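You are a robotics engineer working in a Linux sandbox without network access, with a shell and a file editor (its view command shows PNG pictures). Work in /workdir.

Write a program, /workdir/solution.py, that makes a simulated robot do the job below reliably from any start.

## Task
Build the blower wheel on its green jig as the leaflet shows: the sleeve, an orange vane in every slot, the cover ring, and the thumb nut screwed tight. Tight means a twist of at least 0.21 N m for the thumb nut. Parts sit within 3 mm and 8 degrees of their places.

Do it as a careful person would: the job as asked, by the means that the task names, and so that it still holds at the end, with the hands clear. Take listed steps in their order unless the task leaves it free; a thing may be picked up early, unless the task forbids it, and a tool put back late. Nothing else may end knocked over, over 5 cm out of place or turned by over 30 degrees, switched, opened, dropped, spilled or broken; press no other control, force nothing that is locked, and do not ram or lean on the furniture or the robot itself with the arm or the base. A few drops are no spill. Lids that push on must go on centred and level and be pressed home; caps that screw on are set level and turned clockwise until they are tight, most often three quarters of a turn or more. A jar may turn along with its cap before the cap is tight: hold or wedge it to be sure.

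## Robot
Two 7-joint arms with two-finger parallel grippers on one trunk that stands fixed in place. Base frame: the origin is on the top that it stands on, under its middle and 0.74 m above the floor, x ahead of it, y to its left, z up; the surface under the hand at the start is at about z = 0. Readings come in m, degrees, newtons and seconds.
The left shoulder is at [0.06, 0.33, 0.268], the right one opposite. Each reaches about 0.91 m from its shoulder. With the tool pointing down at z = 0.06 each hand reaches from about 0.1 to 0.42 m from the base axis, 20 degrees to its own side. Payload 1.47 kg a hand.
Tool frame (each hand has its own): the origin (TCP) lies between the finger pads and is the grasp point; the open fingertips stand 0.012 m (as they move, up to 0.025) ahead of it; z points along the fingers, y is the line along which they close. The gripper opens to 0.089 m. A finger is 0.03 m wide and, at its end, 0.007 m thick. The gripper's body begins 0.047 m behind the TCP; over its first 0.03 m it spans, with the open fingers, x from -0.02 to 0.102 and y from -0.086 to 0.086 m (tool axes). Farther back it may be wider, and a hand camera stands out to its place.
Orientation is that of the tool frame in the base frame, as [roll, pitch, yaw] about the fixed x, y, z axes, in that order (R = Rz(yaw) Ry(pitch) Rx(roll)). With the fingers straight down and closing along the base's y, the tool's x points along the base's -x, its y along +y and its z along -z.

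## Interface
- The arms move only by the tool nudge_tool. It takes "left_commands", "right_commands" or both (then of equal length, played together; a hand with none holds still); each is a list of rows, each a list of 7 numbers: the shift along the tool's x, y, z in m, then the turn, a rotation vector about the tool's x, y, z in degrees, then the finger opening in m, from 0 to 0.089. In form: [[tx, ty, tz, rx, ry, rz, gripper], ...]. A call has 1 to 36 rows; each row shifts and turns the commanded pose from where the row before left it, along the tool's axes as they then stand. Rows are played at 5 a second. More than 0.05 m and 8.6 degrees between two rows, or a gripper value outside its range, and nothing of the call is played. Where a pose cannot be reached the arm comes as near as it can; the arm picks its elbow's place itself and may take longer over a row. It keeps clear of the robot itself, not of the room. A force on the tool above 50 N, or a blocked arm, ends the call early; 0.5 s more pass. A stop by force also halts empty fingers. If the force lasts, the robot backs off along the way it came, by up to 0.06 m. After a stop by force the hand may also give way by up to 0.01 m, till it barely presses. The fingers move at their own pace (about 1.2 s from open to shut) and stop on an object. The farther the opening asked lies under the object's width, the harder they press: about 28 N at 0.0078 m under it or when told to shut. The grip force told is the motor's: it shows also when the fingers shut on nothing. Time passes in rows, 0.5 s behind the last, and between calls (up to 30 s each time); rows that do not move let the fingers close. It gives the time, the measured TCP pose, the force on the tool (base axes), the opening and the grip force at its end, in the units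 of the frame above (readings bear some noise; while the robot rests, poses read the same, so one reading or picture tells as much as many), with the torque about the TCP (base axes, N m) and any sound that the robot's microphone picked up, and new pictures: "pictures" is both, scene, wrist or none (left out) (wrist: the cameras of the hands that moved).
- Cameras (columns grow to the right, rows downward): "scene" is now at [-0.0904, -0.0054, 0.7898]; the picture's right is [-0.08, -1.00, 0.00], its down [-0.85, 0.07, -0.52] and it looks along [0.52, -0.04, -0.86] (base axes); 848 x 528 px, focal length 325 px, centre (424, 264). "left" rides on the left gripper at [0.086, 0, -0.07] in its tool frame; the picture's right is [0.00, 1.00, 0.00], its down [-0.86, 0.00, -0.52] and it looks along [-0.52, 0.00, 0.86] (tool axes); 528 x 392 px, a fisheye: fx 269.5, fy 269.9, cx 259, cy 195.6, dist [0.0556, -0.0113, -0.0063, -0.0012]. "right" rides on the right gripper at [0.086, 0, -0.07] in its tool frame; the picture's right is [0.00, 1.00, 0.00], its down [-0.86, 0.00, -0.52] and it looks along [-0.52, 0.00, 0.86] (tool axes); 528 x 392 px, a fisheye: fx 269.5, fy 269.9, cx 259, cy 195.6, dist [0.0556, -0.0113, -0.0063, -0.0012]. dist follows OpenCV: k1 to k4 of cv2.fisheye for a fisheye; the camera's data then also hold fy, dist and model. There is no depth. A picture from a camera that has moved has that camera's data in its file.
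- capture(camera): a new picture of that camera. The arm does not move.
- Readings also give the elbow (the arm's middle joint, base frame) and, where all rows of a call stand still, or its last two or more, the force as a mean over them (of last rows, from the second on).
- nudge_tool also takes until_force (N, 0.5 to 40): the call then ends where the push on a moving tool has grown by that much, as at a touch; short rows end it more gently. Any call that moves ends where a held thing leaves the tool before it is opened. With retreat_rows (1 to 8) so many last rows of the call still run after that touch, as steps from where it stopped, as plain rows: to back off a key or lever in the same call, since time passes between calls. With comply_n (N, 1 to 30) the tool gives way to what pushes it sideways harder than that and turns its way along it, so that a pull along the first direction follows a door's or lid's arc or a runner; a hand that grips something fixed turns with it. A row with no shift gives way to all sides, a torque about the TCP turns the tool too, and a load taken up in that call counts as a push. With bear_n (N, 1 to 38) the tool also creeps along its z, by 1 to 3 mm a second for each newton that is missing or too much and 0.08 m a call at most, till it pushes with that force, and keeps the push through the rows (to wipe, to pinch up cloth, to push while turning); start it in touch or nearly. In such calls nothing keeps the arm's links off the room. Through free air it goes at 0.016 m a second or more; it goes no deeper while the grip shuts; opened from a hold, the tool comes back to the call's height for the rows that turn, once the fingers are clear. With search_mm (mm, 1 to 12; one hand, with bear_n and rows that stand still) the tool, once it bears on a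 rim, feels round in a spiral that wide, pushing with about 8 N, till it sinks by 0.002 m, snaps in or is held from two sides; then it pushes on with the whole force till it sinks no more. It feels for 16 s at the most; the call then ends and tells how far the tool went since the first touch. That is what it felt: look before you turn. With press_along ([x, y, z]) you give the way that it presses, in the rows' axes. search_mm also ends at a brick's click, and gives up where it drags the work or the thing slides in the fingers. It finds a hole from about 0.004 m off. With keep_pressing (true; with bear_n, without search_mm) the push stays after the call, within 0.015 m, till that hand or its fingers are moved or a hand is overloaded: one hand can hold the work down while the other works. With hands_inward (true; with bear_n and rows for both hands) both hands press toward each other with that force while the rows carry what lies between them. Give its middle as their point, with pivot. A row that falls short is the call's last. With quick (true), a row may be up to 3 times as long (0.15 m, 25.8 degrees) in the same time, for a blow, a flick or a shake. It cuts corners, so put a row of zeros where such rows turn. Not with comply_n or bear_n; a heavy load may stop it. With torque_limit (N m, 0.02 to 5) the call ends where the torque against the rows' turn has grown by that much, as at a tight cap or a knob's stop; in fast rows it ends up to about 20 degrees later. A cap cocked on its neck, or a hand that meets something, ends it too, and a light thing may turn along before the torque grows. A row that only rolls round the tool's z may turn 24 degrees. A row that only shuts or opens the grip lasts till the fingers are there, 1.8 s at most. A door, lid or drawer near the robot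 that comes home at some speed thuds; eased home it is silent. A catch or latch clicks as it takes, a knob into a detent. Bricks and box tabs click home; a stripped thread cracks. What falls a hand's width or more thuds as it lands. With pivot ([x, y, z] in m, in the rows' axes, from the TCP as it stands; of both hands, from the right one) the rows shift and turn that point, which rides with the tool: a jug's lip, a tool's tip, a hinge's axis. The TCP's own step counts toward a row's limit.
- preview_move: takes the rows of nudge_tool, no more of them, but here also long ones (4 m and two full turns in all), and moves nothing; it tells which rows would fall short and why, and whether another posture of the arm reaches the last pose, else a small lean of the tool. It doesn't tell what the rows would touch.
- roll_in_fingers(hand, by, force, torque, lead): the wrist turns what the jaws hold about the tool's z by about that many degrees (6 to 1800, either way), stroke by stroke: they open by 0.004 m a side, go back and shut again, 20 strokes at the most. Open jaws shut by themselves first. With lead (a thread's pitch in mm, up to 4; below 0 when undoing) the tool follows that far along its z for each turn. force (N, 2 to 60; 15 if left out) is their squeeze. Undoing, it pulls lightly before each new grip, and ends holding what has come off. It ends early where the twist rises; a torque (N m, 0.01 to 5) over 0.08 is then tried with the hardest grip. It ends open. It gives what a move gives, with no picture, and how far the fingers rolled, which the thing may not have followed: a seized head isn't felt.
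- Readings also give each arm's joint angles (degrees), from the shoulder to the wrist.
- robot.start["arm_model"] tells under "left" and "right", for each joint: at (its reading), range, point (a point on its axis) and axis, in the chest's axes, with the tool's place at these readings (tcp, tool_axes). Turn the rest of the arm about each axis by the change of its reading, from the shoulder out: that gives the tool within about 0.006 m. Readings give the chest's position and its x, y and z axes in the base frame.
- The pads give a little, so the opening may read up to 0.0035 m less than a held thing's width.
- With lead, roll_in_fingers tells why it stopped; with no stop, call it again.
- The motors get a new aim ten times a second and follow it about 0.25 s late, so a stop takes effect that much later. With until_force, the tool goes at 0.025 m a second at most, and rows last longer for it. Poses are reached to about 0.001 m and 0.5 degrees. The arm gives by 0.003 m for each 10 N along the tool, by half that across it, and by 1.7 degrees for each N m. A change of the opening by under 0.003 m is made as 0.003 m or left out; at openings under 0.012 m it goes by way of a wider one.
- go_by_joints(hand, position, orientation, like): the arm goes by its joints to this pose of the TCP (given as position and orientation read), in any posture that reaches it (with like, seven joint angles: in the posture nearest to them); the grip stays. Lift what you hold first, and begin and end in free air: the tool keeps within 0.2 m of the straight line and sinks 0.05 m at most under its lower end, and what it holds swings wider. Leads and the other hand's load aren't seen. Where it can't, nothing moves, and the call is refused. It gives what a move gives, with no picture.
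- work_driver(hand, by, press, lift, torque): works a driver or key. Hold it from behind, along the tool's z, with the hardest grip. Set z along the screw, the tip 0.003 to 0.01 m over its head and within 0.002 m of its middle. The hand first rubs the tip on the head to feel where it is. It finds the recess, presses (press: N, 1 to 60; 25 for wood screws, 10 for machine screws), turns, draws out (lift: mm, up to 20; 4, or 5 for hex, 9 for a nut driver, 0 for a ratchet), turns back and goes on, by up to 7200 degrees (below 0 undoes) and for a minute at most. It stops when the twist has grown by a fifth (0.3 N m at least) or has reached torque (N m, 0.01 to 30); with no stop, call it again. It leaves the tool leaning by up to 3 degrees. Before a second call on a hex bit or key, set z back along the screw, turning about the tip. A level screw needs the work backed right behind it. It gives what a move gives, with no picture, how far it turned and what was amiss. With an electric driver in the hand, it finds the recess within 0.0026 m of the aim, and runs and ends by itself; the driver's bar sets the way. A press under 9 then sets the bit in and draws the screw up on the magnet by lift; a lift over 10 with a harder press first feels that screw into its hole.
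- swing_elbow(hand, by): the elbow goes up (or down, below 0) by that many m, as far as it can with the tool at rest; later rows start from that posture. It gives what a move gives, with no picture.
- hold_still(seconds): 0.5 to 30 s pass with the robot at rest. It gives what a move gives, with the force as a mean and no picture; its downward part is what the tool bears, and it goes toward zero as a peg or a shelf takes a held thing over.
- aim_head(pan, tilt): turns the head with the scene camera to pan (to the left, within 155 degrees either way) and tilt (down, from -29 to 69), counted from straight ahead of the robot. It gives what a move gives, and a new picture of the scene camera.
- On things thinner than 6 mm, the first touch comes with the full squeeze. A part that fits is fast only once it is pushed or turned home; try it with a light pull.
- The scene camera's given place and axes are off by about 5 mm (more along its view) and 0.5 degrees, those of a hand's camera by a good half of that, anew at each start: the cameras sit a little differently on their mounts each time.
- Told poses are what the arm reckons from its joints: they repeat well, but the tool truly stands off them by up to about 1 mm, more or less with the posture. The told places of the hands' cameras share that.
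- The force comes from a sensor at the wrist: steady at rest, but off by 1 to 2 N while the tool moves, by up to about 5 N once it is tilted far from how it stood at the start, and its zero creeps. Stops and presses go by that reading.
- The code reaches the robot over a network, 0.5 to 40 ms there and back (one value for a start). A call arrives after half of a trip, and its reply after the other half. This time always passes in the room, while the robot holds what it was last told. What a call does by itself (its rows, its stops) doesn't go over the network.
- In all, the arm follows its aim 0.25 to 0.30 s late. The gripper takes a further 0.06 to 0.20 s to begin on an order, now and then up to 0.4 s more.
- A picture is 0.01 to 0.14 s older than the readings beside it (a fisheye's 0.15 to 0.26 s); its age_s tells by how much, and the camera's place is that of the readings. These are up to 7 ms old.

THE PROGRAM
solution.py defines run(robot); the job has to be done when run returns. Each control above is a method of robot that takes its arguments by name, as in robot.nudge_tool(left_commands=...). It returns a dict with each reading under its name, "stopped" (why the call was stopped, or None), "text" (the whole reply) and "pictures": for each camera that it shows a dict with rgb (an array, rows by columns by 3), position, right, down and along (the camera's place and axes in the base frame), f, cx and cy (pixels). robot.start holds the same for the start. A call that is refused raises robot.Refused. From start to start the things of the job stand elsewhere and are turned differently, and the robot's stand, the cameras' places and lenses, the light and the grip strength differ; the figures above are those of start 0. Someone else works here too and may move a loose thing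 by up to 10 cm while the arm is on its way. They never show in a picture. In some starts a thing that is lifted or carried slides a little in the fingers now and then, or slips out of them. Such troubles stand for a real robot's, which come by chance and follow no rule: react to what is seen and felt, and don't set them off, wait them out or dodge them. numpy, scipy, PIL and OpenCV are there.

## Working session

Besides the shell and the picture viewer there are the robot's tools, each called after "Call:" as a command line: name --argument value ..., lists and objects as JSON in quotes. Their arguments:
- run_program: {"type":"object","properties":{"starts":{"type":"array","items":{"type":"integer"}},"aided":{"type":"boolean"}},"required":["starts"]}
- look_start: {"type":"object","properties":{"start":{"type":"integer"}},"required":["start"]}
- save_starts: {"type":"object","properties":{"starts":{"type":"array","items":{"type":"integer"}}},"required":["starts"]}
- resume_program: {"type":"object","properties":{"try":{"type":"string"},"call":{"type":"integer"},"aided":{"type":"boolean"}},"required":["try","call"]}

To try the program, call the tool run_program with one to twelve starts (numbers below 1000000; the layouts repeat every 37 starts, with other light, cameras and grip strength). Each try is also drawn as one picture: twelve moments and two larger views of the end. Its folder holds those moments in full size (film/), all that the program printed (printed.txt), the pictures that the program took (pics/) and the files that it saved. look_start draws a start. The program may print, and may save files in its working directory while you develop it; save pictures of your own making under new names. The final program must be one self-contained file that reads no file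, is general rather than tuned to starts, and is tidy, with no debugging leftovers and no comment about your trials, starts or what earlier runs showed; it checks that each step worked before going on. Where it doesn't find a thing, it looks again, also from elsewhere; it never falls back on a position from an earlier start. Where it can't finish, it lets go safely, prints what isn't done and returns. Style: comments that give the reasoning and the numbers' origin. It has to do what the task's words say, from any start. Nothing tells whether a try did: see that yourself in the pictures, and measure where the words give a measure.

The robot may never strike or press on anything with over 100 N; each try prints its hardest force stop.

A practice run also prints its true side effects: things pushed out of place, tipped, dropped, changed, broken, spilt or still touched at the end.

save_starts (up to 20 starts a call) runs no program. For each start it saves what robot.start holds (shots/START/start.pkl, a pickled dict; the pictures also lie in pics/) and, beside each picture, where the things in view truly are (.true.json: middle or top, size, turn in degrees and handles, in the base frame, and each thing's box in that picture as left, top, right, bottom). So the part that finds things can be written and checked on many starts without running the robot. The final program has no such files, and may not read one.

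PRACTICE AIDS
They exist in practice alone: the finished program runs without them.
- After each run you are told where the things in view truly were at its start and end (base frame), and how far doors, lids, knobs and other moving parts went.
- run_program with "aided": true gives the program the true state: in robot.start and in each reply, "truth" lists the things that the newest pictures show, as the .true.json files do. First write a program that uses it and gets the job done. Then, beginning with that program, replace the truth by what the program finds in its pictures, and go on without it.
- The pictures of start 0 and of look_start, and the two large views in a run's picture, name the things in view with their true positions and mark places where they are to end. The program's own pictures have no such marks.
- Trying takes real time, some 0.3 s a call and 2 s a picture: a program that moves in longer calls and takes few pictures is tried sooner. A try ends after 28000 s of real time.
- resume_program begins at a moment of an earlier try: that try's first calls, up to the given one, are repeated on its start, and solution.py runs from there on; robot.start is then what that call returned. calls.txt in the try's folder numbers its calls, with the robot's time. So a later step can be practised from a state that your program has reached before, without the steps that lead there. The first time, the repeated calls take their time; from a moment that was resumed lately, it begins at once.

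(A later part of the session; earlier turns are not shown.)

```bash
cd /workdir && cat dev/p1_vision.py
```

```text
"""Build the blower wheel on its jig: sleeve, twelve vanes, cover ring, thumb nut.

The right arm does the work and its hand camera does the measuring. The camera's mount is
first calibrated on the wheel's disc. Every part is looked at just before it is gripped,
looked at again in the fingers, and lowered by feel; its seat is checked by depth and by eye.
Lengths are in m, angles in degrees, places in the base frame (the table is z = 0).
"""
from dataclasses import dataclass, replace
from itertools import product

import cv2
import numpy as np
from scipy.optimize import least_squares, minimize
from scipy.spatial.transform import Rotation
import pickle, time  # dev
np.set_printoptions(suppress=True, linewidth=200, precision=4)  # dev
LOG = open('log.txt', 'w', buffering=1)  # dev
def log(*a): print(*a, file=LOG)  # dev
def mm(v): return np.round(np.asarray(v, float) * 1000, 2)  # dev
CALLS = [0]; LAST = [None]  # dev
class Counted:  # dev
    def __init__(s, r): s._r = r  # dev
    def __getattr__(s, n):  # dev
        a = getattr(s._r, n)  # dev
        if n in ('start', 'Refused'): return a  # dev
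        def f(**k): CALLS[0] += 1; return a(**k)  # dev
        return f  # dev
def save(reply, b, tag):  # dev
    log(f'  {CALLS[0]} look', tag); LAST[0] = reply.get('truth')  # dev
    d = dict(tag=tag, place=b.hand.felt_place, axes=b.hand.felt_axes, mount=b.mount, disc=b.disc, turn=b.turn, rack=b.rack, leaflet=b.leaflet, racked=list(b.racked), filled=list(b.filled), loose={k.name: v for k, v in b.loose.items()}, truth=reply.get('truth'))  # dev
    p = dict(reply['pictures']['right']); d['png'] = cv2.imencode('.png', p.pop('rgb'))[1]; d['pic'] = p  # dev
    pickle.dump(d, open(f'm{CALLS[0]:03d}.pkl', 'wb'))  # dev

# The kit's sizes, measured in hand camera pictures and by touch.
DISC_RADIUS, DISC_TOP = 0.075, 0.025
SPINDLE_TOP = 0.097
SLOTS, SLOT_RADIUS, SLOT_SLANT = 12, 0.058, 35.0  # slant: against the disc's radius
POCKET_TOP = 0.032  # each slot is a raised pocket with a 1.2 mm chamfer all round
VANE_WIDTH, VANE_THICK, VANE_HEIGHT = 0.026, 0.002, 0.042
VANE_HOLD = 0.0145  # how far the fingertips reach down past a vane's top
RACK_FLOOR, RACK_TOP = 0.006, 0.014
RACK_PITCH = 0.056, 0.038  # three pockets along the vanes' width, four across
RACK_PLATE = 0.156, 0.139
POCKET = 0.031, 0.007  # outside length and width, in the rack and on the disc
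LEAFLET_WIDTH, LEAFLET_HEIGHT, LEAFLET_RUN, LEAFLET_DEPTH = 0.42, 0.265, 0.134, 0.193


@dataclass(frozen=True)
class Part:
    """A part with a bore that goes onto the spindle."""
    name: str
    radius: float  # of the round top that the fingers take
    height: float
    seat: float  # height of its foot in the finished wheel
    hold: float  # how far the fingertips reach down past its top


SLEEVE = Part("sleeve", 0.009, 0.042, DISC_TOP, 0.020)
RING = Part("cover ring", 0.011, 0.017, DISC_TOP + 0.042, 0.012)
NUT = Part("thumb nut", 0.0145, 0.014, DISC_TOP + 0.042 + 0.017, 0.011)
BORE = 0.0043  # radius; the spindle's is 0.004
RING_INNER, RING_OUTER, RING_PLATE = 0.050, 0.075, 0.003

# The part of the table where the kit can lie: x from, x to, y from, y to.
BENCH = (-0.02, 0.58, -0.62, 0.28)
UP = np.array([0.0, 0.0, 1.0])


def heading(angle):
    """Level unit vectors at these angles from the base's x."""
    a = np.radians(angle)
    return np.stack([np.cos(a), np.sin(a), np.zeros_like(a)], -1)


def bearing(v):
    return float(np.degrees(np.arctan2(v[1], v[0])))


def wrap(angle, period=360.0):
    return (angle + period / 2) % period - period / 2


def at_height(p, z):
    return np.array([p[0], p[1], z], float)


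def apart(a, b):
    return float(np.hypot(a[0] - b[0], a[1] - b[1]))


@dataclass(frozen=True)
class Box:
    """A thing's middle, its axes as columns and its half sizes along them."""
    middle: np.ndarray
    axes: np.ndarray
    half: np.ndarray

    def miss(self, origin, rays):
        """By how much rays of sight pass the box's outline; below 0 they go through it."""
        normals = np.cross(rays[:, None], self.axes.T)
        normals /= np.linalg.norm(normals, axis=-1, keepdims=True) + 1e-9
        return (abs(normals @ (self.middle - origin)) - abs(normals @ self.axes) @ self.half).max(1)

    def face(self, axis, side):
        """Points spread over one face, 0.5 mm apart."""
        steps = [[side * half] if k == axis else np.arange(0.00025 - half, half, 0.0005) for k, half in enumerate(self.half)]
        return self.middle + np.stack(np.meshgrid(*steps), -1).reshape(-1, 3) @ self.axes.T


def standing(foot, direction, size=(VANE_WIDTH, VANE_THICK, VANE_HEIGHT)):
    axes = np.column_stack([heading(direction), heading(direction + 90), UP])
    return Box(foot + size[2] / 2 * UP, axes, np.array(size) / 2)


def lying(middle, direction, size=(VANE_WIDTH, VANE_THICK, VANE_HEIGHT)):
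    """A box whose third axis lies level in this direction."""
    return Box(middle, np.column_stack([heading(direction + 90), UP, heading(direction)]), np.array(size) / 2)


# ------------------------------------------------------------------ seeing

class View:
    """One picture with its camera's geometry and the colour maps made from it."""

    def __init__(self, picture, mount=None):
        self.told_origin = np.array(picture["position"], float)
        axes = np.column_stack([picture["right"], picture["down"], picture["along"]])
        self.told_axes = Rotation.from_matrix(axes).as_matrix()
        self.focal = np.array([picture["f"], picture.get("fy", picture["f"])])
        self.centre = np.array([picture["cx"], picture["cy"]])
        self.dist = picture["dist"] if picture.get("model") == "fisheye" else None
        self.set_mount(np.zeros(6) if mount is None else mount)

        # Most of any picture is grey (table, walls, robot), which tells the colour cast.
        rgb = np.asarray(picture["rgb"], np.float32)
        flat = rgb[::4, ::4].reshape(-1, 3)
        grey = flat[(np.ptp(flat, axis=1) < 0.25 * flat[:, 1]) & (flat[:, 1] > 50)]
        if len(grey):
            rgb = rgb / np.median(grey / grey[:, 1:2], axis=0)
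        r, g, b = np.moveaxis(rgb, -1, 0)
        self.light = (r + g) / 2  # the parts are warm, the table is bluish
        self.warmth, self.redness = r - b, r - g
        self.tint = np.clip((r - g) / (r + 15), 0.05, 0.4)  # as redness, but shadows hardly change it
        # The steel sleeve is grey; this map dims the beige disc and ring to about the table's level.
        self.steel = self.light * np.float32(np.interp((r - b) / (self.light + 15), (0.06, 0.13), (1.0, 0.45)))
        # Typical colours: vane (140, 65, 25), nut (160, 120, 30), jig (45, 100, 60).
        self.orange = np.float32((r - g > 0.34 * r) & (r - b > 0.58 * r) & (g - b > 0.1 * r) & (r > 35))
        self.yellow = np.float32((r - g < 0.36 * r) & (g - b > 0.32 * r) & (r > g) & (r > 40))
        self.green = np.float32((g - r > 0.25 * g) & (g - b > 0.2 * g) & (g > 25))

    def set_mount(self, mount):
        """Correct the told pose by a shift and a rotation vector in the camera's own axes."""
        self.origin = self.told_origin + self.told_axes @ mount[:3]
        self.axes = self.told_axes @ Rotation.from_rotvec(mount[3:]).as_matrix()

    def _stretch(self, angle):
        return np.polyval([*self.dist[::-1], 1.0], angle ** 2)

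    def pixels(self, points):
        q = (np.asarray(points, float) - self.origin) @ self.axes
        if self.dist is None:
            return q[..., :2] / np.maximum(q[..., 2:], 1e-6) * self.focal + self.centre
        off = np.hypot(q[..., 0], q[..., 1]) + 1e-12
        angle = np.minimum(np.arctan2(off, q[..., 2]), 1.35)  # the lens model ends there
        return q[..., :2] * (angle * self._stretch(angle) / off)[..., None] * self.focal + self.centre

    def rays(self, pixels):
        m = (np.asarray(pixels, float) - self.centre) / self.focal
        if self.dist is None:
            return np.concatenate([m, np.ones_like(m[..., :1])], -1) @ self.axes.T
        off = np.hypot(m[..., 0], m[..., 1]) + 1e-12
        angle = off
        for _ in range(10):
            angle = off / self._stretch(angle)
        q = np.concatenate([m * (np.sin(angle) / off)[..., None], np.cos(angle)[..., None]], -1)
        return q @ self.axes.T

    def on_plane(self, pixels, point, normal=UP):
        rays = self.rays(pixels)
        return self.origin + rays * (((point - self.origin) @ normal) / (rays @ normal))[..., None]

    def sample(self, image, points, outside=0.0):
        """Values of one of the colour maps where these points show."""
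        uv = self.pixels(points).astype(np.float32)
        grid = uv.reshape(-1, uv.shape[-2], 2)
        values = cv2.remap(image, grid[..., 0], grid[..., 1], cv2.INTER_LINEAR, borderValue=outside)
        return values.reshape(uv.shape[:-1])


def level_grid(area, z, step):
    x, y = np.meshgrid(np.arange(area[0], area[1], step), np.arange(area[2], area[3], step), indexing="ij")
    return np.stack([x, y, np.full_like(x, z)], -1)


def square(p, half):
    return p[0] - half, p[0] + half, p[1] - half, p[1] + half


def shifted(image, step, radius, count=12):
    """Copies of a top view, each read this far off in one of several directions."""
    size = image.shape[::-1]
    return np.array([cv2.warpAffine(image, np.float32([[1, 0, -dy], [0, 1, -dx]]), size)
                     for dx, dy, _ in heading(np.arange(count) * 360 / count) * radius / step])


def peaks(score, grid, least, spacing, most=6):
    score, found = score.copy(), []
    while len(found) < most and score.max() > least:
        i = np.unravel_index(score.argmax(), score.shape)
        found.append((float(score[i]), grid[i]))
        score[np.linalg.norm(grid - grid[i], axis=-1) < spacing] = -np.inf
    return found


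def spot_jig(view):
    """The jig's middle to about a centimetre: a green collar round something that is not."""
    step = 0.003
    grid = level_grid(BENCH, 0.012, step)
    green = view.sample(view.green, grid)
    collar = shifted(cv2.dilate(green, np.ones((3, 3))), step, 0.079, 36).mean(0)
    score = collar - shifted(green, step, 0.05).mean(0)
    found = peaks(cv2.GaussianBlur(score, (0, 0), 1), grid, 0.3, 0.1, 1)
    return found[0][1] if found else None


def spot_part(view, part, area=BENCH):
    """Places where the part may stand, best first: rings brighter than their inside and outside."""
    if part is RING:
        z, step, radii, least = RING_PLATE, 0.003, (0.040, 0.062, 0.084), 0.25
    elif part is NUT:
        z, step, radii, least = part.height, 0.0015, (0.0, 0.0095, 0.024), 0.4
    else:
        z, step, radii, least = part.height, 0.001, (0.001, 0.0066, 0.0125), 0.06
    grid = level_grid(area, z, step)
    light = np.log(view.sample(view.light, grid, 255.0) + 15)
    image = view.sample(view.yellow, grid) if part is NUT else light
    inner, band, outer = (shifted(image, step, r) for r in radii)
    if part is NUT:
        # A nut printed on the leaflet has paper round it, which is brighter than the nut.
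        paper = np.median(shifted(light, step, radii[2]) - shifted(light, step, radii[1]), axis=0) > 0.35
        score = cv2.GaussianBlur(band.mean(0) - outer.mean(0), (0, 0), 1) - paper
    else:
        # Spokes, glints and neighbours may spoil a few directions, the ring's more than the sleeve's.
        score = np.sort(np.minimum(band - inner, band - outer), axis=0)[4 if part is RING else 1]
    return [(s, at_height(p, part.height)) for s, p in peaks(score, grid, least, 2 * radii[1])]


def edge_offsets(profiles, offsets, blur=2.5):
    """Where each row of values falls most steeply, and by how much it falls there."""
    smooth = cv2.GaussianBlur(np.float32(profiles), (0, 1), blur)
    fall = -np.gradient(smooth, axis=1)
    best = np.clip(np.nan_to_num(fall[:, 2:-2]).argmax(1) + 2, 2, len(offsets) - 3)
    rows = np.arange(len(fall))
    a, b, c = (fall[rows, best + k] for k in (-1, 0, 1))
    fine = np.clip(0.5 * (a - c) / np.minimum(a - 2 * b + c, -1e-6), -1, 1)
    return offsets[best] + fine * (offsets[1] - offsets[0]), b * blur * 2.5


def circle_edge(view, image, centre, radius, reach, sign=1, axes=np.eye(3), count=60):
    """Points on a circle's edge where the image falls (sign 1) or rises (-1) outward."""
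    spokes = heading(np.arange(count) * 360 / count) @ axes.T
    offsets = np.linspace(-reach, reach, 41)
    profiles = view.sample(image, centre + spokes[:, None] * (radius + offsets)[:, None], np.nan)
    found, fall = edge_offsets(sign * profiles, offsets)
    good = np.isfinite(profiles).all(1) & (fall > 0.3 * np.percentile(np.nan_to_num(fall), 75)) & (fall > 2)
    return (centre + spokes * (radius + found)[:, None])[good]


def fit_circles(view, centre, circles, axes=np.eye(3)):
    """Fit circles (image, height over centre, radius, sign) that share one axis.

    Returns the middle and, for each circle, the share of it that lies where it should.
    """
    centre, shares = np.array(centre, float), []
    for reach, slack in ((0.0025, 0.0006), (0.002, 0.0003), (0.0015, 0.0002)):
        edges = [(circle_edge(view, image, centre + axes[:, 2] * dz, radius, reach, sign, axes) - centre) @ axes
                 for image, dz, radius, sign in circles]
        if sum(map(len, edges)) < 20:
            return centre, [0.0] * len(circles)

        def misses(shift):
            return [np.linalg.norm(e[:, :2] - shift, axis=1) - c[2] for e, c in zip(edges, circles)]

        shift = least_squares(lambda s: np.concatenate(misses(s)) / slack, [0.0, 0.0],
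                              loss="cauchy", x_scale=0.001).x
        shares = [float((abs(m) < 0.0006).sum() / 60) for m in misses(shift)]
        centre = centre + axes[:, :2] @ shift
    return centre, shares


def bore_score(view, grid, step):
    """How much each place looks like a bore: darker than nearly all that is round it."""
    light = np.log(view.sample(view.light, grid, 255.0) + 15)
    return np.sort(shifted(light, step, 0.0064), axis=0)[1] - shifted(light, step, 0.0022).mean(0)


def measure_top(view, part, guess, within=0.010, axes=np.eye(3)):
    """The middle of the part's top face near the guess, and how well its bore and its outline fit.

    The dark bore shows against any background; the outline does not.
    """
    step = 0.0005
    grid = guess + level_grid(square((0, 0), within + 0.008), 0.0, step) @ axes.T
    score = bore_score(view, grid, step)
    score[np.linalg.norm(grid - guess, axis=-1) > within] = 0
    if score.max() < 0.15:
        return guess, 0.0, 0.0
    outline = view.warmth if part is NUT else view.light
    centre, shares = fit_circles(view, grid.reshape(-1, 3)[score.argmax()],
                                 [(view.light, 0, BORE, -1), (outline, 0, part.radius, 1)], axes)
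    return centre, *shares


def spoke_angle(view, centre):
    """Direction of one of the ring's three spokes; centre is the middle of its plate."""
    angles = np.arange(0.0, 360.0)
    points = centre + heading(angles)[:, None] * np.linspace(0.028, 0.045, 8)[:, None]
< truncated lines 318-462 >
....max() > best[0]:
            best = (score.max(), np.r_[grid.reshape(-1, 3)[score.argmax(), :2], direction])
    if best[0] < 2:
        return None
    return minimize(lambda p: -sum(vane_contrast(view, rack_feet(p), p[2]) for view in views), best[1],
                    method="Nelder-Mead", options={"initial_simplex": best[1] + np.r_[[[0, 0, 0]], np.diag([0.002, 0.002, 1.5])],
                                                   "xatol": 1e-4, "maxfev": 120}).x


def vane_corner(view, corner, axes):
    """How far a held vane's near lower corner lies from where it is expected, along the tool's y and z.

    The camera sees the vane edge on, as a red stripe that ends at that corner.
    """
    across, down = np.linspace(-0.004, 0.004, 41), np.linspace(-0.016, 0.024, 161)
    image = view.sample(view.tint, corner + across[:, None, None] * axes[:, 1] + down[:, None] * axes[:, 2])
    stripe = image[:, down < -0.009].mean(1)
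    stripe = stripe - np.percentile(stripe, 20)
    if stripe.max() < 0.1:
        return None
    y = np.average(across, weights=np.maximum(stripe - stripe.max() / 2, 0))
    return np.array([y, edge_offsets(image[None, abs(across - y) < 0.0012].mean(1), down, blur=4)[0][0]])


def meeting(lines, near):
    """Where these lines of sight (origin, direction) pass nearest to each other; near decides if they do not."""
    def misses(p):
        return np.r_[np.ravel([np.cross(ray, p - origin) / np.linalg.norm(ray) for origin, ray in lines]), 0.05 * (p - near)]

    return least_squares(misses, near).x


def fit_upright(views, part, near):
    """The middle of the part's top, at whatever height, if it stands upright near this place; or None."""
    top = at_height(near, part.height)
    # The first round finds the height; in the second, bore and outline must both fit there.
    for judge in (max, min):
        fits = [(view.origin, *measure_top(view, part, top, 0.015)) for view in views]
        lines = [(origin, seen - origin) for origin, seen, *shares in fits if judge(shares) > 0.5]
        log('NOTE upright', [(round(b, 2), round(o, 2)) for _, _, b, o in fits])  # dev
        if len(lines) < 2:
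            return None
        top = meeting(lines, top)
    return top if top[2] > part.height - 0.004 else None


def fit_fallen_ring(views, near, seated):
    """The middle of the hub's top and the axes of a ring that lies on anything near this place, or is seated; or None."""
    logs = [np.log(view.light + 15) for view in views]
    spokes = heading(np.arange(0, 360, 6))

    def tilted(tilt):
        return Rotation.from_rotvec([*tilt, 0]).as_matrix()

    def contrast(top, tilt, margin):
        """How much brighter the band is than what lies just outside and just inside it."""
        radii = np.array([RING_OUTER - margin, RING_INNER + margin, RING_OUTER + margin, RING_INNER - margin])
        points = top + (radii[:, None, None] * spokes + (RING_PLATE - RING.height) * UP) @ tilted(tilt).T
        light = np.array([view.sample(image, points, np.nan) for view, image in zip(views, logs)])
        return np.clip(np.nan_to_num(light[:, :2] - light[:, 2:]), -0.3, 0.3).mean()

    # The hub's bore is where two of the three views show one; the band round it tells the tilt.
    grids = np.array([level_grid(square(near, 0.1), z, 0.001) for z in np.arange(0.014, 0.11, 0.003)])
    score = np.array([np.median([bore_score(view, grid, 0.001) for view in views], axis=0) for grid in grids])
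    tilts = [tilt for tilt in product(np.arange(-1, 1.01, 0.1), repeat=2) if np.hypot(*tilt) < 1.05]
    tops = [seated] + [top for _, top in peaks(score, grids, 0.1, 0.015)]  # on the spindle, the bore is filled
    guesses = list(product(tops, tilts))
    # Leaning on the wheel with its edge on the table, it may be too steep for the bore to show twice.
    for side, slope, reach in product(range(0, 360, 6), np.arange(0.5, 1.3, 0.1), np.arange(0.06, 0.12, 0.006)):
        tilt = slope * heading(side + 90)[:2]
        plate = at_height(seated, RING_OUTER * np.sin(slope) + RING_PLATE) + reach * heading(side)
        guesses.append((plate + (RING.height - RING_PLATE) * tilted(tilt)[:, 2], tilt))
    guess = np.concatenate(max(guesses, key=lambda guess: contrast(*guess, 0.004)))
    top, tilt = np.split(minimize(lambda x: -contrast(x[:3], x[3:], 0.003), guess, method="Nelder-Mead", options={
        "initial_simplex": guess + np.r_[np.zeros((1, 5)), np.diag([0.003] * 3 + [0.05] * 2)], "maxfev": 200}).x, [3])
    for margin in (0.003, 0.0015):
        fits = [(view.origin, *measure_top(view, RING, top, 0.004, tilted(tilt))) for view in views]
        top = meeting([(origin, seen - origin) for origin, seen, bore, _ in fits if bore > 0.4], top)
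        tilt = minimize(lambda t: -contrast(top, t, margin), tilt, method="Nelder-Mead",
                        options={"initial_simplex": tilt + np.array([[0, 0], [0.05, 0], [0, 0.05]]), "maxfev": 60}).x
    log('NOTE ring', mm(top), np.degrees(np.hypot(*tilt)).round(1), np.degrees(tilt).round(), round(contrast(top, tilt, 0.003), 2), [round(f[2], 2) for f in fits])  # dev
    return (top, tilted(tilt)) if contrast(top, tilt, 0.003) > 0.12 else None


def fit_flipped_nut(views, near):
    """Boxes through a nut that lies flat near this place, one for each way to grip it across."""
    lines = []
    grid = level_grid(square(near, 0.035), NUT.height / 2, 0.0005)
    for view in views:
        patches, _ = cv2.findContours(np.uint8(view.sample(view.yellow, grid) > 0.5), cv2.RETR_EXTERNAL, cv2.CHAIN_APPROX_NONE)
        for patch in patches:
            (column, row), radius = cv2.minEnclosingCircle(patch)
            if 0.9 < radius * 0.0005 / NUT.radius < 1.4 and cv2.contourArea(patch) > 1.8 * radius ** 2:
                lines.append((view.origin, grid[round(row), round(column)] - view.origin))
    if len(lines) < 2:
        return []
    middle = meeting(lines, at_height(near, NUT.height / 2))
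    log('NOTE nut', mm(middle))  # dev
    return [lying(middle, direction, (2 * NUT.radius, NUT.height, 0.004)) for direction in range(0, 180, 30)]


def spot_lying_sleeve(views, free, area=BENCH):
    """Places with a bright grey bar of the sleeve's size, best first; free(points) tells where it can be."""
    step, count = 0.003, 24
    grid = level_grid(area, SLEEVE.radius, step)
    total = 0.0
    for view in views:
        light = np.log(view.sample(view.steel, grid, 255.0) + 15)
        near, mid, far = (shifted(light, step, radius, count) for radius in (0.014, 0.021, 0.028))
        inside = np.minimum(light, np.minimum(near, np.roll(near, 12, axis=0)))
        # Beside it, at its corners and beyond its ends; one of the eight may touch a neighbour.
        outside = [np.roll(ring, k, axis=0) for ring, ks in ((near, (6, 18)), (mid, (3, 9, 15, 21)), (far, (0, 12))) for k in ks]
        total = total + np.clip(inside - np.sort(outside, axis=0)[-2], 0, 0.5)
    return [place for _, place in peaks(total.max(0) * free(grid), grid, 0.3, 0.02, most=3)]


def fit_lying_sleeve(views, near, free):
    """The box round a sleeve that lies near this place, in a list that is empty if there is none."""
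    logs = [np.log(view.steel + 15) for view in views]
    along = np.linspace(-0.018, 0.018, 9)[:, None]

    def contrast(pose, margin):
        """How much brighter it is inside the outline than outside: along both sides and at both ends."""
        middle, axis, falls = pose[:3], heading(pose[3]), []
        for view, image in zip(views, logs):
            across = np.cross(axis, middle - view.origin)
            across /= np.linalg.norm(across)
            edges = [(middle + along * axis + side * SLEEVE.radius * across, side * across) for side in (1, -1)]
            edges += [(middle + end * SLEEVE.height / 2 * axis + 0.8 * SLEEVE.radius * UP + along / 4 * across, end * axis) for end in (1, -1)]
            falls.append([np.clip(view.sample(image, p - margin * out) - view.sample(image, p + margin * out), -0.5, 0.5).mean()
                          for p, out in edges])
        return np.mean(falls, axis=0)

    # It lies on the table, or higher up on the rack or the disc.
    sight = np.mean([view.origin for view in views], axis=0)
    poses = [np.r_[spot + (sight - spot) * rise / (sight[2] - spot[2]), direction]
             for spot in spot_lying_sleeve(views, free, square(near, 0.07)) for rise in (0, 0.012, DISC_TOP) for direction in range(0, 180, 10)]
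    if not poses:
        return []
    pose = max(poses, key=lambda p: contrast(p, 0.004).sum())
    for margin in (0.003, 0.0015):
        pose = minimize(lambda p: -contrast(p, margin).sum(), pose, method="Nelder-Mead",
                        options={"initial_simplex": pose + np.r_[np.zeros((1, 4)), np.diag([margin] * 3 + [4])], "maxfev": 200}).x
    log('NOTE sleeve', mm(pose[:3]), round(pose[3]), contrast(pose, 0.003).round(2))  # dev
    if contrast(pose, 0.003).min() < 0.2 or pose[2] < SLEEVE.radius / 2:
        return []
    return [lying(pose[:3], pose[3], (2 * SLEEVE.radius, 2 * SLEEVE.radius, SLEEVE.height))]


def stray_orange(view, vanes):
    """The picture's orange in two maps: what these vanes do not account for, and what they do."""
    rows, columns = np.nonzero(view.orange)
    rays = view.rays(np.c_[columns, rows])
    known = np.zeros_like(view.orange)
    known[rows, columns] = np.any([vane.miss(view.origin, rays) < 0.0018 for vane in vanes], axis=0)
    return view.orange - known, known


def spot_stray_vane(views, vanes, free):
    """Places with a patch of orange that is none of these vanes; free(points) tells where it can be."""
    grid = level_grid(BENCH, 0.015, 0.003)
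    score = sum(cv2.blur(view.sample(stray_orange(view, vanes)[0], grid), (7, 7)) for view in views)
    return [place for _, place in peaks(score * free(grid), grid, 0.15, 0.05)]


def stray_outline(view, vanes, near):
    """Rays to the outline of the stray orange near this place, where its redness has fallen to a half."""
    stray, known = stray_orange(view, vanes)
    rows, columns = np.nonzero(stray)
    off = np.linalg.norm(np.cross(view.rays(np.c_[columns, rows]), near - view.origin), axis=1)
    # Only patches that reach close to the place count: the leaflet shows orange vanes too.
    patches = cv2.connectedComponents(np.uint8(stray))[1][rows, columns]
    stray[rows, columns] = np.isin(patches, patches[off < 0.02]) & (off < 0.05)
    core = cv2.erode(stray, np.ones((2, 2))) > 0
    if not core.any():
        return np.zeros((0, 3))
    excess = cv2.GaussianBlur(view.redness, (0, 0), 0.6) - 0.5 * np.median(view.redness[core])
    usable = (cv2.dilate(np.float32(core), np.ones((7, 7))) > 0) & (cv2.dilate(known, np.ones((5, 5))) == 0)
    points = []
    for step in np.eye(2, dtype=int):
        beyond = np.roll(excess, -step, axis=(0, 1))
        crossed = usable & (excess * beyond < 0)
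        points.append(np.argwhere(crossed) + (excess[crossed] / (excess - beyond)[crossed])[:, None] * step)
    return view.rays(np.concatenate(points)[:, ::-1])


def fit_stray_vane(views, vanes, near):
    """The vane whose outline fits the stray orange near this place, in a list that is empty if there is none."""
    outlines = [stray_outline(view, vanes, near) for view in views]
    if sum(map(len, outlines)) < 40:
        return []

    def placed(start, x):
        return replace(start, middle=x[:3], axes=Rotation.from_rotvec(x[3:]).as_matrix() @ start.axes)

    def misses(box):
        return np.concatenate([box.miss(view.origin, rays) for view, rays in zip(views, outlines)])

    def fit(start, slack):
        def costs(x):
            # Where something hides a part of the vane, the patch ends inside the outline;
            # where a second vane touches it, the patch goes on far beyond.
            off = np.minimum(misses(placed(start, x)), 0.006) / slack
            return np.sign(off) * np.sqrt(np.log1p(off ** 2) * np.where(off > 0, 1.0, 0.4))

        result = least_squares(costs, np.r_[start.middle, 0, 0, 0], x_scale=[0.002] * 3 + [0.1] * 3, max_nfev=15)
        return result.cost, placed(start, result.x)

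    middle = meeting([(view.origin, rays.mean(0)) for view, rays in zip(views, outlines) if len(rays)], near)
    starts = [placed(box, np.r_[middle, tilt @ box.axes.T]) for box in (lying(middle, a) for a in range(0, 180, 30))
              for tilt in np.pi / 4 * np.array([[0, 0, 0], [1, 0, 0], [-1, 0, 0], [2, 0, 0], [0, 0, 1], [0, 0, -1], [0, 0, 2]])]
    starts += [lying(middle + 0.014 * heading(side), a) for a in range(0, 180, 30) for side in range(0, 360, 60)]
    rough = sorted((fit(start, 0.002) for start in starts), key=lambda result: result[0])[:12]
    box = min((fit(box, 0.0006) for _, box in rough), key=lambda result: result[0])[1]
    on_outline = (abs(misses(box)) < 0.001).mean()
    orange = max(view.sample(view.orange, box.face(1, 0)).mean() for view in views)
    log('NOTE fit', mm(box.middle), 'len', box.axes[:, 2].round(2), 'n', box.axes[:, 1].round(2), round(on_outline, 2), round(orange, 2), list(map(len, outlines)))  # dev
    return [box] if on_outline > 0.38 and orange > 0.5 else []


def fit_leaflet(views, jig):
    """Middle of the leaflet's front foot and the direction it leans to, or None.

    It is a bright sheet behind the jig, so its outline is laid where inside outshines outside.
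    """
    half = LEAFLET_WIDTH / 2
    t = np.linspace(0.02, 0.98, 30)
    # Points along the foot and the lower part of both sides: across, share of the way up.
    border = np.r_[np.c_[(2 * t - 1) * half, 0 * t], np.c_[0 * t + half, t / 2], np.c_[0 * t - half, t / 2]]
    inward = np.repeat([[0, 1 / 0.3], [-1, 0], [1, 0]], len(t), axis=0)
    logs = [np.log(view.light + 15) for view in views]

    def contrast(poses, margin):
        poses = np.atleast_2d(poses)
        rise = heading(poses[:, 2]) * LEAFLET_RUN + LEAFLET_HEIGHT * UP
        total = 0.0
        for view, image in zip(views, logs):
            inside, outside = (view.sample(image, (poses * [1, 1, 0])[:, None] + b[:, 1:] * rise[:, None]
                                           + b[:, :1] * heading(poses[:, 2] + 90)[:, None], np.nan)
                               for b in (border + inward * margin, border - inward * margin))
            total = total + np.clip(np.nan_to_num(inside - outside), -0.6, 0.6).mean(1)
        return total

    poses = np.array([(x, y, a) for x in np.arange(jig[0] + 0.10, jig[0] + 0.33, 0.01)
                      for y in np.arange(jig[1] - 0.2, jig[1] + 0.2, 0.0125) for a in range(-20, 21, 4)])
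    best = poses[contrast(poses, 0.012).argmax()]
    fit = minimize(lambda p: -(contrast(p, 0.003) + contrast(p, 0.008))[0] / 2, best, method="Nelder-Mead",
                   options={"initial_simplex": best + np.r_[[[0, 0, 0]], np.diag([0.006, 0.008, 2])], "maxfev": 120})
    log('leaflet', fit.x, -fit.fun)  # dev
    return (at_height(fit.x, 0.0), float(fit.x[2])) if -fit.fun > 0.25 else None
```

```bash
cd /workdir && sed -n 312,470p dev/p1_vision.py
```

```text
def spoke_angle(view, centre):
    """Direction of one of the ring's three spokes; centre is the middle of its plate."""
    angles = np.arange(0.0, 360.0)
    points = centre + heading(angles)[:, None] * np.linspace(0.028, 0.045, 8)[:, None]
    light = view.sample(view.light, points).mean(1)
    folded = np.median(light.reshape(3, 120), axis=0)
    return bearing((np.maximum(folded - np.percentile(folded, 80), 0) @ heading(3 * angles[:120]))) / 3


def slot_pose(centre, turn, k):
    """Middle of slot k's floor and the direction of its length."""
    angle = turn + 360 / SLOTS * k
    return at_height(centre, DISC_TOP) + SLOT_RADIUS * heading(angle), angle + SLOT_SLANT


def slot_profiles(view, centre, turn, k, along, across):
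    middle, direction = slot_pose(centre, turn, k)
    # The dark mouth of a slot lies under its chamfer.
    points = (at_height(middle, POCKET_TOP - 0.001) + heading(direction) * along[:, None, None]
              + heading(direction + 90) * across[:, None])
    return points, view.sample(view.light, points, np.nan)


def disc_turn(view, centre):
    """How the ring of slots is turned, to about half a degree: where it lies darkest."""
    turns = np.arange(-15, 15, 0.5)
    along, across = np.linspace(-0.011, 0.011, 8), np.array([-0.0023, 0.0, 0.0023])
    darkness = [np.nanmean([slot_profiles(view, centre, t, k, along, across)[1] @ [1, -2, 1] for k in range(SLOTS)])
                for t in turns]
    return float(turns[np.argmax(darkness)])


def slot_marks(view, centre, turn, slots):
    """(slot, pixel) pairs on the dark middle lines of those slots that show well."""
    marks = []
    across = np.linspace(-0.005, 0.005, 101)
    offsets = across[25:-25]
    kernel = np.where(abs(offsets) < 0.0012, -1.0, 0.0) + np.where(abs(abs(offsets) - 0.0018) < 0.0006, 1.0, 0.0)
    for k in slots:
        middle, direction = slot_pose(centre, turn, k)
        sight = view.origin - middle
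        if abs(sight @ heading(direction + 90)) > 0.5 * sight[2]:
            continue  # seen too much from the side, where a lit wall shifts the dark line
        for half in (-0.007, 0.007):
            points, light = slot_profiles(view, centre, turn, k, half + np.linspace(-0.004, 0.004, 9), across)
            profile = light.mean(0)
            if not np.isfinite(profile).all() or view.sample(view.tint, points).mean(0).max() > 0.22:
                continue  # outside the picture, or behind a vane
            i = int(np.convolve(profile, kernel - kernel.mean(), "valid").argmax())
            if 0 < i < len(offsets) - 1 and profile[25 + i] < 0.8 * np.percentile(profile, 80):
                marks.append((k, view.pixels(points[4, 25 + i])))
    return marks


def fit_disc(views, centre, turn, mount, slots=range(SLOTS), calibrate=False):
    """Fit the disc's rim and slots in these views; with calibrate, the camera's mount too.

    Returns the middle, the turn, the mount and the share of rim points that fit.
    """
    x = np.r_[centre[:2], np.radians(turn), mount]
    free = np.arange(9 if calibrate else 3)
    prior = np.r_[x[:3], np.zeros(6)]
    # The mount is said to be off by some 3 mm and 0.3 degrees; a known disc stays
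    # within 1 mm, but has 2 degrees of play on its jig.
    spread = np.r_[(0.02, 0.02, 0.1) if calibrate else (0.001, 0.001, 0.04), [0.004] * 3, [0.006] * 3]
    share = 0.0
    for reach in (0.012, 0.005, 0.002, 0.002) if calibrate else (0.003, 0.002):
        seen = []
        for view in views:
            view.set_mount(x[3:])
            rim = circle_edge(view, view.light, at_height(x, DISC_TOP), DISC_RADIUS, reach, count=120)
            marks = slot_marks(view, x[:2], np.degrees(x[2]), slots) if reach < 0.003 else []
            seen.append((view, view.pixels(rim), marks))

        def misses(values):
            x[free] = values
            rims, lines = [], [np.zeros(0)]
            for view, rim, marks in seen:
                view.set_mount(x[3:])
                rims.append(np.linalg.norm(view.on_plane(rim, DISC_TOP * UP)[:, :2] - x[:2], axis=1) - DISC_RADIUS)
                if marks:
                    angles = np.degrees(x[2]) + 360 / SLOTS * np.array([k for k, _ in marks])
                    points = view.on_plane(np.array([uv for _, uv in marks]), (POCKET_TOP - 0.001) * UP)
                    off = points - at_height(x, 0) - SLOT_RADIUS * heading(angles)
                    lines.append((off * heading(angles + SLOT_SLANT + 90)).sum(1))
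            return np.concatenate(rims), np.concatenate(lines)

        def costs(values):
            # Stray points count ever less; neighbouring points err together, hence the 0.3.
            off = np.concatenate(misses(values)) / (reach / 10)
            return np.r_[0.3 * np.sign(off) * np.sqrt(np.log1p(off ** 2)), ((x - prior) / spread)[free]]

        fit = least_squares(costs, x[free].copy(), x_scale=0.001)
        share = float((abs(misses(fit.x)[0]) < 0.0005).sum() / (120 * len(views)))
        if calibrate and reach == 0.005:
            x[2] = prior[2] = np.radians(disc_turn(views[0], x[:2]))
    return at_height(x, DISC_TOP), float(np.degrees(x[2])), x[3:], share


def rack_feet(pose):
    """Middles of the vanes' feet in a rack at this x, y and direction."""
    along, across = np.meshgrid(RACK_PITCH[0] * np.arange(-1, 2), RACK_PITCH[1] * np.arange(-1.5, 2))
    return (at_height(pose, RACK_FLOOR) + along.reshape(-1, 1) * heading(pose[2])
            + across.reshape(-1, 1) * heading(pose[2] + 90))


def vane_shows(view, foot, direction):
    """How much of an upright vane's upper half is orange there (0 to 1); nan outside the picture."""
    face = (foot + np.linspace(0.022, VANE_HEIGHT - 0.003, 6)[:, None, None] * UP
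            + np.linspace(-0.010, 0.010, 7)[:, None] * heading(direction))
    return float(view.sample(view.orange, face, np.nan).mean())


def vane_contrast(view, feet, direction):
    """How much redder the picture is just inside the upright vanes' outlines than just outside."""
    u, n = heading(direction), heading(direction + 90)
    sight = feet + 0.03 * UP - view.origin
    facing, ahead = np.sign(sight @ n)[:, None], np.sign(sight @ u)[:, None]
    steps = np.linspace(-1, 1, 5)[:, None, None]
    # The outline runs along the far top edge and two diagonally opposite upright edges.
    corner = VANE_WIDTH / 2 * ahead * u - VANE_THICK / 2 * facing * n
    edges = [(feet + VANE_HEIGHT * UP + VANE_THICK / 2 * facing * n + 0.010 * steps * u, u, UP)]
    edges += [(feet + end * corner + (0.027 + 0.011 * steps) * UP, UP, end * corner) for end in (1, -1)]
    total = 0.0
    for points, run, outward in edges:
        normal = np.cross(sight, run)
        normal *= np.sign((normal * outward).sum(1, keepdims=True)) / np.linalg.norm(normal, axis=1, keepdims=True)
        margin = normal * np.linalg.norm(sight, axis=1, keepdims=True) * 1.2 / view.focal[0]
        fall = view.sample(view.redness, points - margin, np.nan) - view.sample(view.redness, points + margin, np.nan)
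        # Seen edge on, a vane is a mere line.
        total += np.nansum(fall * (abs(sight @ n) > 0.2 * np.linalg.norm(sight, axis=1)))
    return total


def fit_rack(views, free):
    """x, y and direction of the rack, or None; free(points) tells where on the table it can be."""
    step = 0.002
    grid = level_grid(BENCH, 0.0, step)
    heights = np.linspace(RACK_TOP + 0.004, RACK_FLOOR + VANE_HEIGHT - 0.003, 5)
    # Over a vane's foot it is orange at every height.
    solid = sum(np.min([view.sample(view.orange, grid + z * UP) for z in heights], axis=0) for view in views)
    solid = cv2.GaussianBlur(np.float32(solid * free(grid)), (0, 0), 1)
    best = (0.0, None)
    for direction in range(-90, 90, 3):
        points = rack_feet((0, 0, direction))[:, None] + np.linspace(-0.01, 0.01, 5)[:, None] * heading(direction)
        kernel = np.zeros((101, 101), np.float32)
        kernel[tuple(np.round(points[..., :2].reshape(-1, 2) / step).astype(int).T + 50)] = 1
        score = cv2.filter2D(solid, -1, kernel, borderType=cv2.BORDER_CONSTANT)
        if score.max() > best[0]:
            best = (score.max(), np.r_[grid.reshape(-1, 3)[score.argmax(), :2], direction])
    if best[0] < 2:
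        return None
    return minimize(lambda p: -sum(vane_contrast(view, rack_feet(p), p[2]) for view in views), best[1],
                    method="Nelder-Mead", options={"initial_simplex": best[1] + np.r_[[[0, 0, 0]], np.diag([0.002, 0.002, 1.5])],
                                                   "xatol": 1e-4, "maxfev": 120}).x
```

```bash
cd /workdir && cat dev/p2_motion.py
```

```text
# ------------------------------------------------------------------ moving

SHOULDER = np.array([0.06, -0.33, 0.0])  # the right arm's foot
WIDE = 0.089  # the gripper's full opening
TIP = 0.025  # fingertips ahead of the TCP at openings up to 0.04
TRAVEL = 0.165  # TCP height at which a held vane or ring clears the spindle
# The elbow folds no further once the wrist is this near the shoulder's axis, so nearer
# places are reached by leaning the wrist outward. WRIST is its distance from the TCP.
FOLD, WRIST = 0.18, 0.265


DROP = dict(armed=False, plan={}, rng=None)  # dev
class Trouble(Exception):
    """A step did not work out."""


@dataclass(frozen=True)
class Pose:
    """A TCP place, the direction in which the camera lies from it, and the wrist's lean that way and sideways.

    The yaw is not wrapped, so that it also tells how far the last joint is wound.
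    """
    place: np.ndarray
    yaw: float
    lean: float = 0.0
    roll: float = 0.0

    @property
    def axes(self):
        return Rotation.from_euler("xyz", [180 + self.roll, self.lean, self.yaw], degrees=True).as_matrix()

    @property
    def winding(self):
        """About the last joint's angle, which ends at 175 degrees either way."""
        return bearing(self.place - SHOULDER) - self.yaw

    @property
    def wrist(self):
        return self.place - WRIST * self.axes[:, 2]

    @property
    def in_reach(self):
        return apart(self.wrist, SHOULDER) > FOLD and abs(self.winding) < 155

    def at(self, z):
        return replace(self, place=at_height(self.place, z))

    def moved(self, shift):
        return replace(self, place=self.place + shift)


def posed(place, axes, about):
    """The pose with these tool axes whose yaw is nearest to the one given."""
    roll, lean, yaw = Rotation.from_matrix(axes).as_euler("xyz", degrees=True)
    return Pose(place, about + wrap(yaw - about), lean, wrap(roll - 180))


def unwound(place, yaw):
    """The same direction, given so that the last joint is wound least."""
    return bearing(place - SHOULDER) + wrap(yaw - bearing(place - SHOULDER))


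def arc(start, goal, stride=1, shoulder=SHOULDER):
    """Poses on the way from start to goal that swing round the shoulder, not past it."""
    a, b = (np.array([apart(pose.place, shoulder), bearing(pose.place - shoulder), pose.place[2], pose.yaw, pose.lean, pose.roll])
            for pose in (start, goal))
    count = int(max(abs(b - a) / [0.04, 2.3 / max(a[0], b[0]), 0.04, 7.5, 7.5, 7.5]) / stride) + 1
    return [Pose(shoulder + r * heading(angle) + z * UP, *angles) for r, angle, z, *angles in np.linspace(a, b, count + 1)[1:]]


class Hand:
    """One arm. Rows are steps from the commanded pose, so that pose is kept track of here."""

    def __init__(self, robot, side):
        self.robot, self.side = robot, side
        self.mirror = 1 if side == "right" else -1  # the left arm and its joints are a mirror image
        self.shoulder = SHOULDER * [1, self.mirror, 1]
        self.settle(robot.start)
        self.asked = min(self.opening, WIDE)
        self.denied = []  # goals that the arm did not get to, whatever the preview had said

    def take(self, reply):
        def reading(name):
            return np.array(reply[f"{self.side}_{name}"], float)

        self.felt_place = reading("position")
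        self.felt_axes = Rotation.from_euler("xyz", reading("orientation"), degrees=True).as_matrix()
        self.force, self.opening = reading("wrist_force"), float(reading("opening"))
        self.last_joint = float(reading("joint angles")[6])
        self.reply, self.torque = reply, reading("ft_torque")  # dev

    def settle(self, reply):
        """After a call that did not end on its last row, go on from where the hand is."""
        self.take(reply)
        self.place, self.axes = self.felt_place, self.felt_axes
        self.pose = posed(self.place, self.axes, bearing(self.place - self.shoulder) - self.mirror * self.last_joint)

    def rows(self, poses, opening, step, turn_step=8.4):
        """Rows through the poses, and the track after each of them."""
        rows, ends, place, axes = [], [], self.place, self.axes
        for pose in poses:
            turn = Rotation.from_matrix(axes.T @ pose.axes).as_rotvec()
            count = int(max(np.linalg.norm(pose.place - place) / step, np.degrees(np.linalg.norm(turn)) / turn_step)) + 1
            shift = (pose.place - place) / count
            for _ in range(count):
                rows.append([float(v) for v in (*(shift @ axes), *np.degrees(turn / count), opening)])
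                place, axes = place + shift, axes @ Rotation.from_rotvec(turn / count).as_matrix()
                ends.append((place, axes, pose))
        return rows, ends

    def reaches(self, poses):
        rows, _ = self.rows(poses, self.asked, step=1.0, turn_step=90)
        text = self.robot.preview_move(**{self.side + "_commands": rows[:36]})["text"]
        self.text = text  # dev
        if "fall short" in text: log('   preview:', len(rows), text[:200].replace('\n', ' '))  # dev
        return "fall short" not in text

    def follow(self, poses, opening=None, rest=0, step=0.045, **options):
        """Go through the poses; returns why the hand stopped on the way, or None."""
        self.asked = self.asked if opening is None else opening
        rows, ends = self.rows(poses, self.asked, step)
        rows += [[0.0] * 6 + [self.asked]] * rest
        ends += [(self.place, self.axes, self.pose) if not ends else ends[-1]] * rest
        if DROP['armed'] and len(rows) > 8 and ('until_force' in options or DROP['rng'].random() < 0.55):  # dev
            DROP['armed'] = False; k = int(DROP['rng'].integers(0, len(rows) - 6)); rows = rows[:k] + [r[:6] + [self.opening + 0.008] for r in rows[k:k + 3]]  # dev
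            for first in range(0, len(rows), 36): self.robot.nudge_tool(right_commands=rows[first:first + 36], **options)  # dev
            self.settle(self.robot.nudge_tool(right_commands=[[0.0] * 7] * 2)); log('NOTE dev drop', k, mm(self.place), self.opening)  # dev
            raise Trouble('dev')  # dev
        for first in range(0, len(rows), 36):
            reply = self.robot.nudge_tool(**{self.side + "_commands": rows[first:first + 36]}, **options)
            self.take(reply)
            self.place, self.axes, self.pose = ends[:first + 36][-1]
            miss = self.felt_place - self.place
            askew = Rotation.from_matrix(self.axes.T @ self.felt_axes).as_rotvec()
            if np.linalg.norm(askew) > 0.03 and not reply['stopped'] or (np.linalg.norm(miss) > 0.02 and not reply['stopped']): log('NOTE askew', np.degrees(askew).round(1), reply['text'][:260].replace('\n', ' '))  # dev
            log(f"  {CALLS[0]} t={reply['time_s']:.0f} p={mm(self.felt_place)} y={self.pose.yaw:.0f} l={self.pose.lean:.0f} e={mm(miss).round(1)} F={self.force} T={self.torque} op={self.opening} q7={reply[self.side + '_joint angles'][6]}", (reply['stopped'] or '')[:150])  # dev
            free = np.linalg.norm(self.force) < 2.5  # a loaded arm gives, but its commanded pose stays
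            short = np.linalg.norm(miss) > (0.006 if free else 0.02) or np.degrees(np.linalg.norm(askew)) > 6
            if reply["stopped"] or "bear_n" in options or short:
                self.settle(reply)
                if short and "out of reach" in reply["text"]:
                    self.denied += poses[-1:]
                if "left the tool" in (reply["stopped"] or ""):
                    raise Trouble("it slipped out of the fingers")
                return reply["stopped"] or (None if "bear_n" in options else "the arm fell short")
            # Each move ends some 0.3 mm off by chance, so a reading corrects the track only in part.
            if free:
                self.place = self.place + 0.35 * miss
                self.axes = self.axes @ Rotation.from_rotvec(0.35 * askew).as_matrix()
        return None

    def go(self, *poses, **options):
        """A move through free air, where any stop is a trouble."""
        stop = self.follow(poses, **options)
        if stop:
            raise Trouble(f"a move was cut short ({stop})")

    def lower(self, pose, force=4.0, step=0.002):
        """Feel the way to the pose; returns how far above it the hand met something."""
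        stop = self.follow([pose], step=step, until_force=force)
        return max(self.felt_place[2] - pose.place[2], 0.0) if stop else 0.0

    def grip(self, opening):
        self.follow([], opening, rest=2)
```

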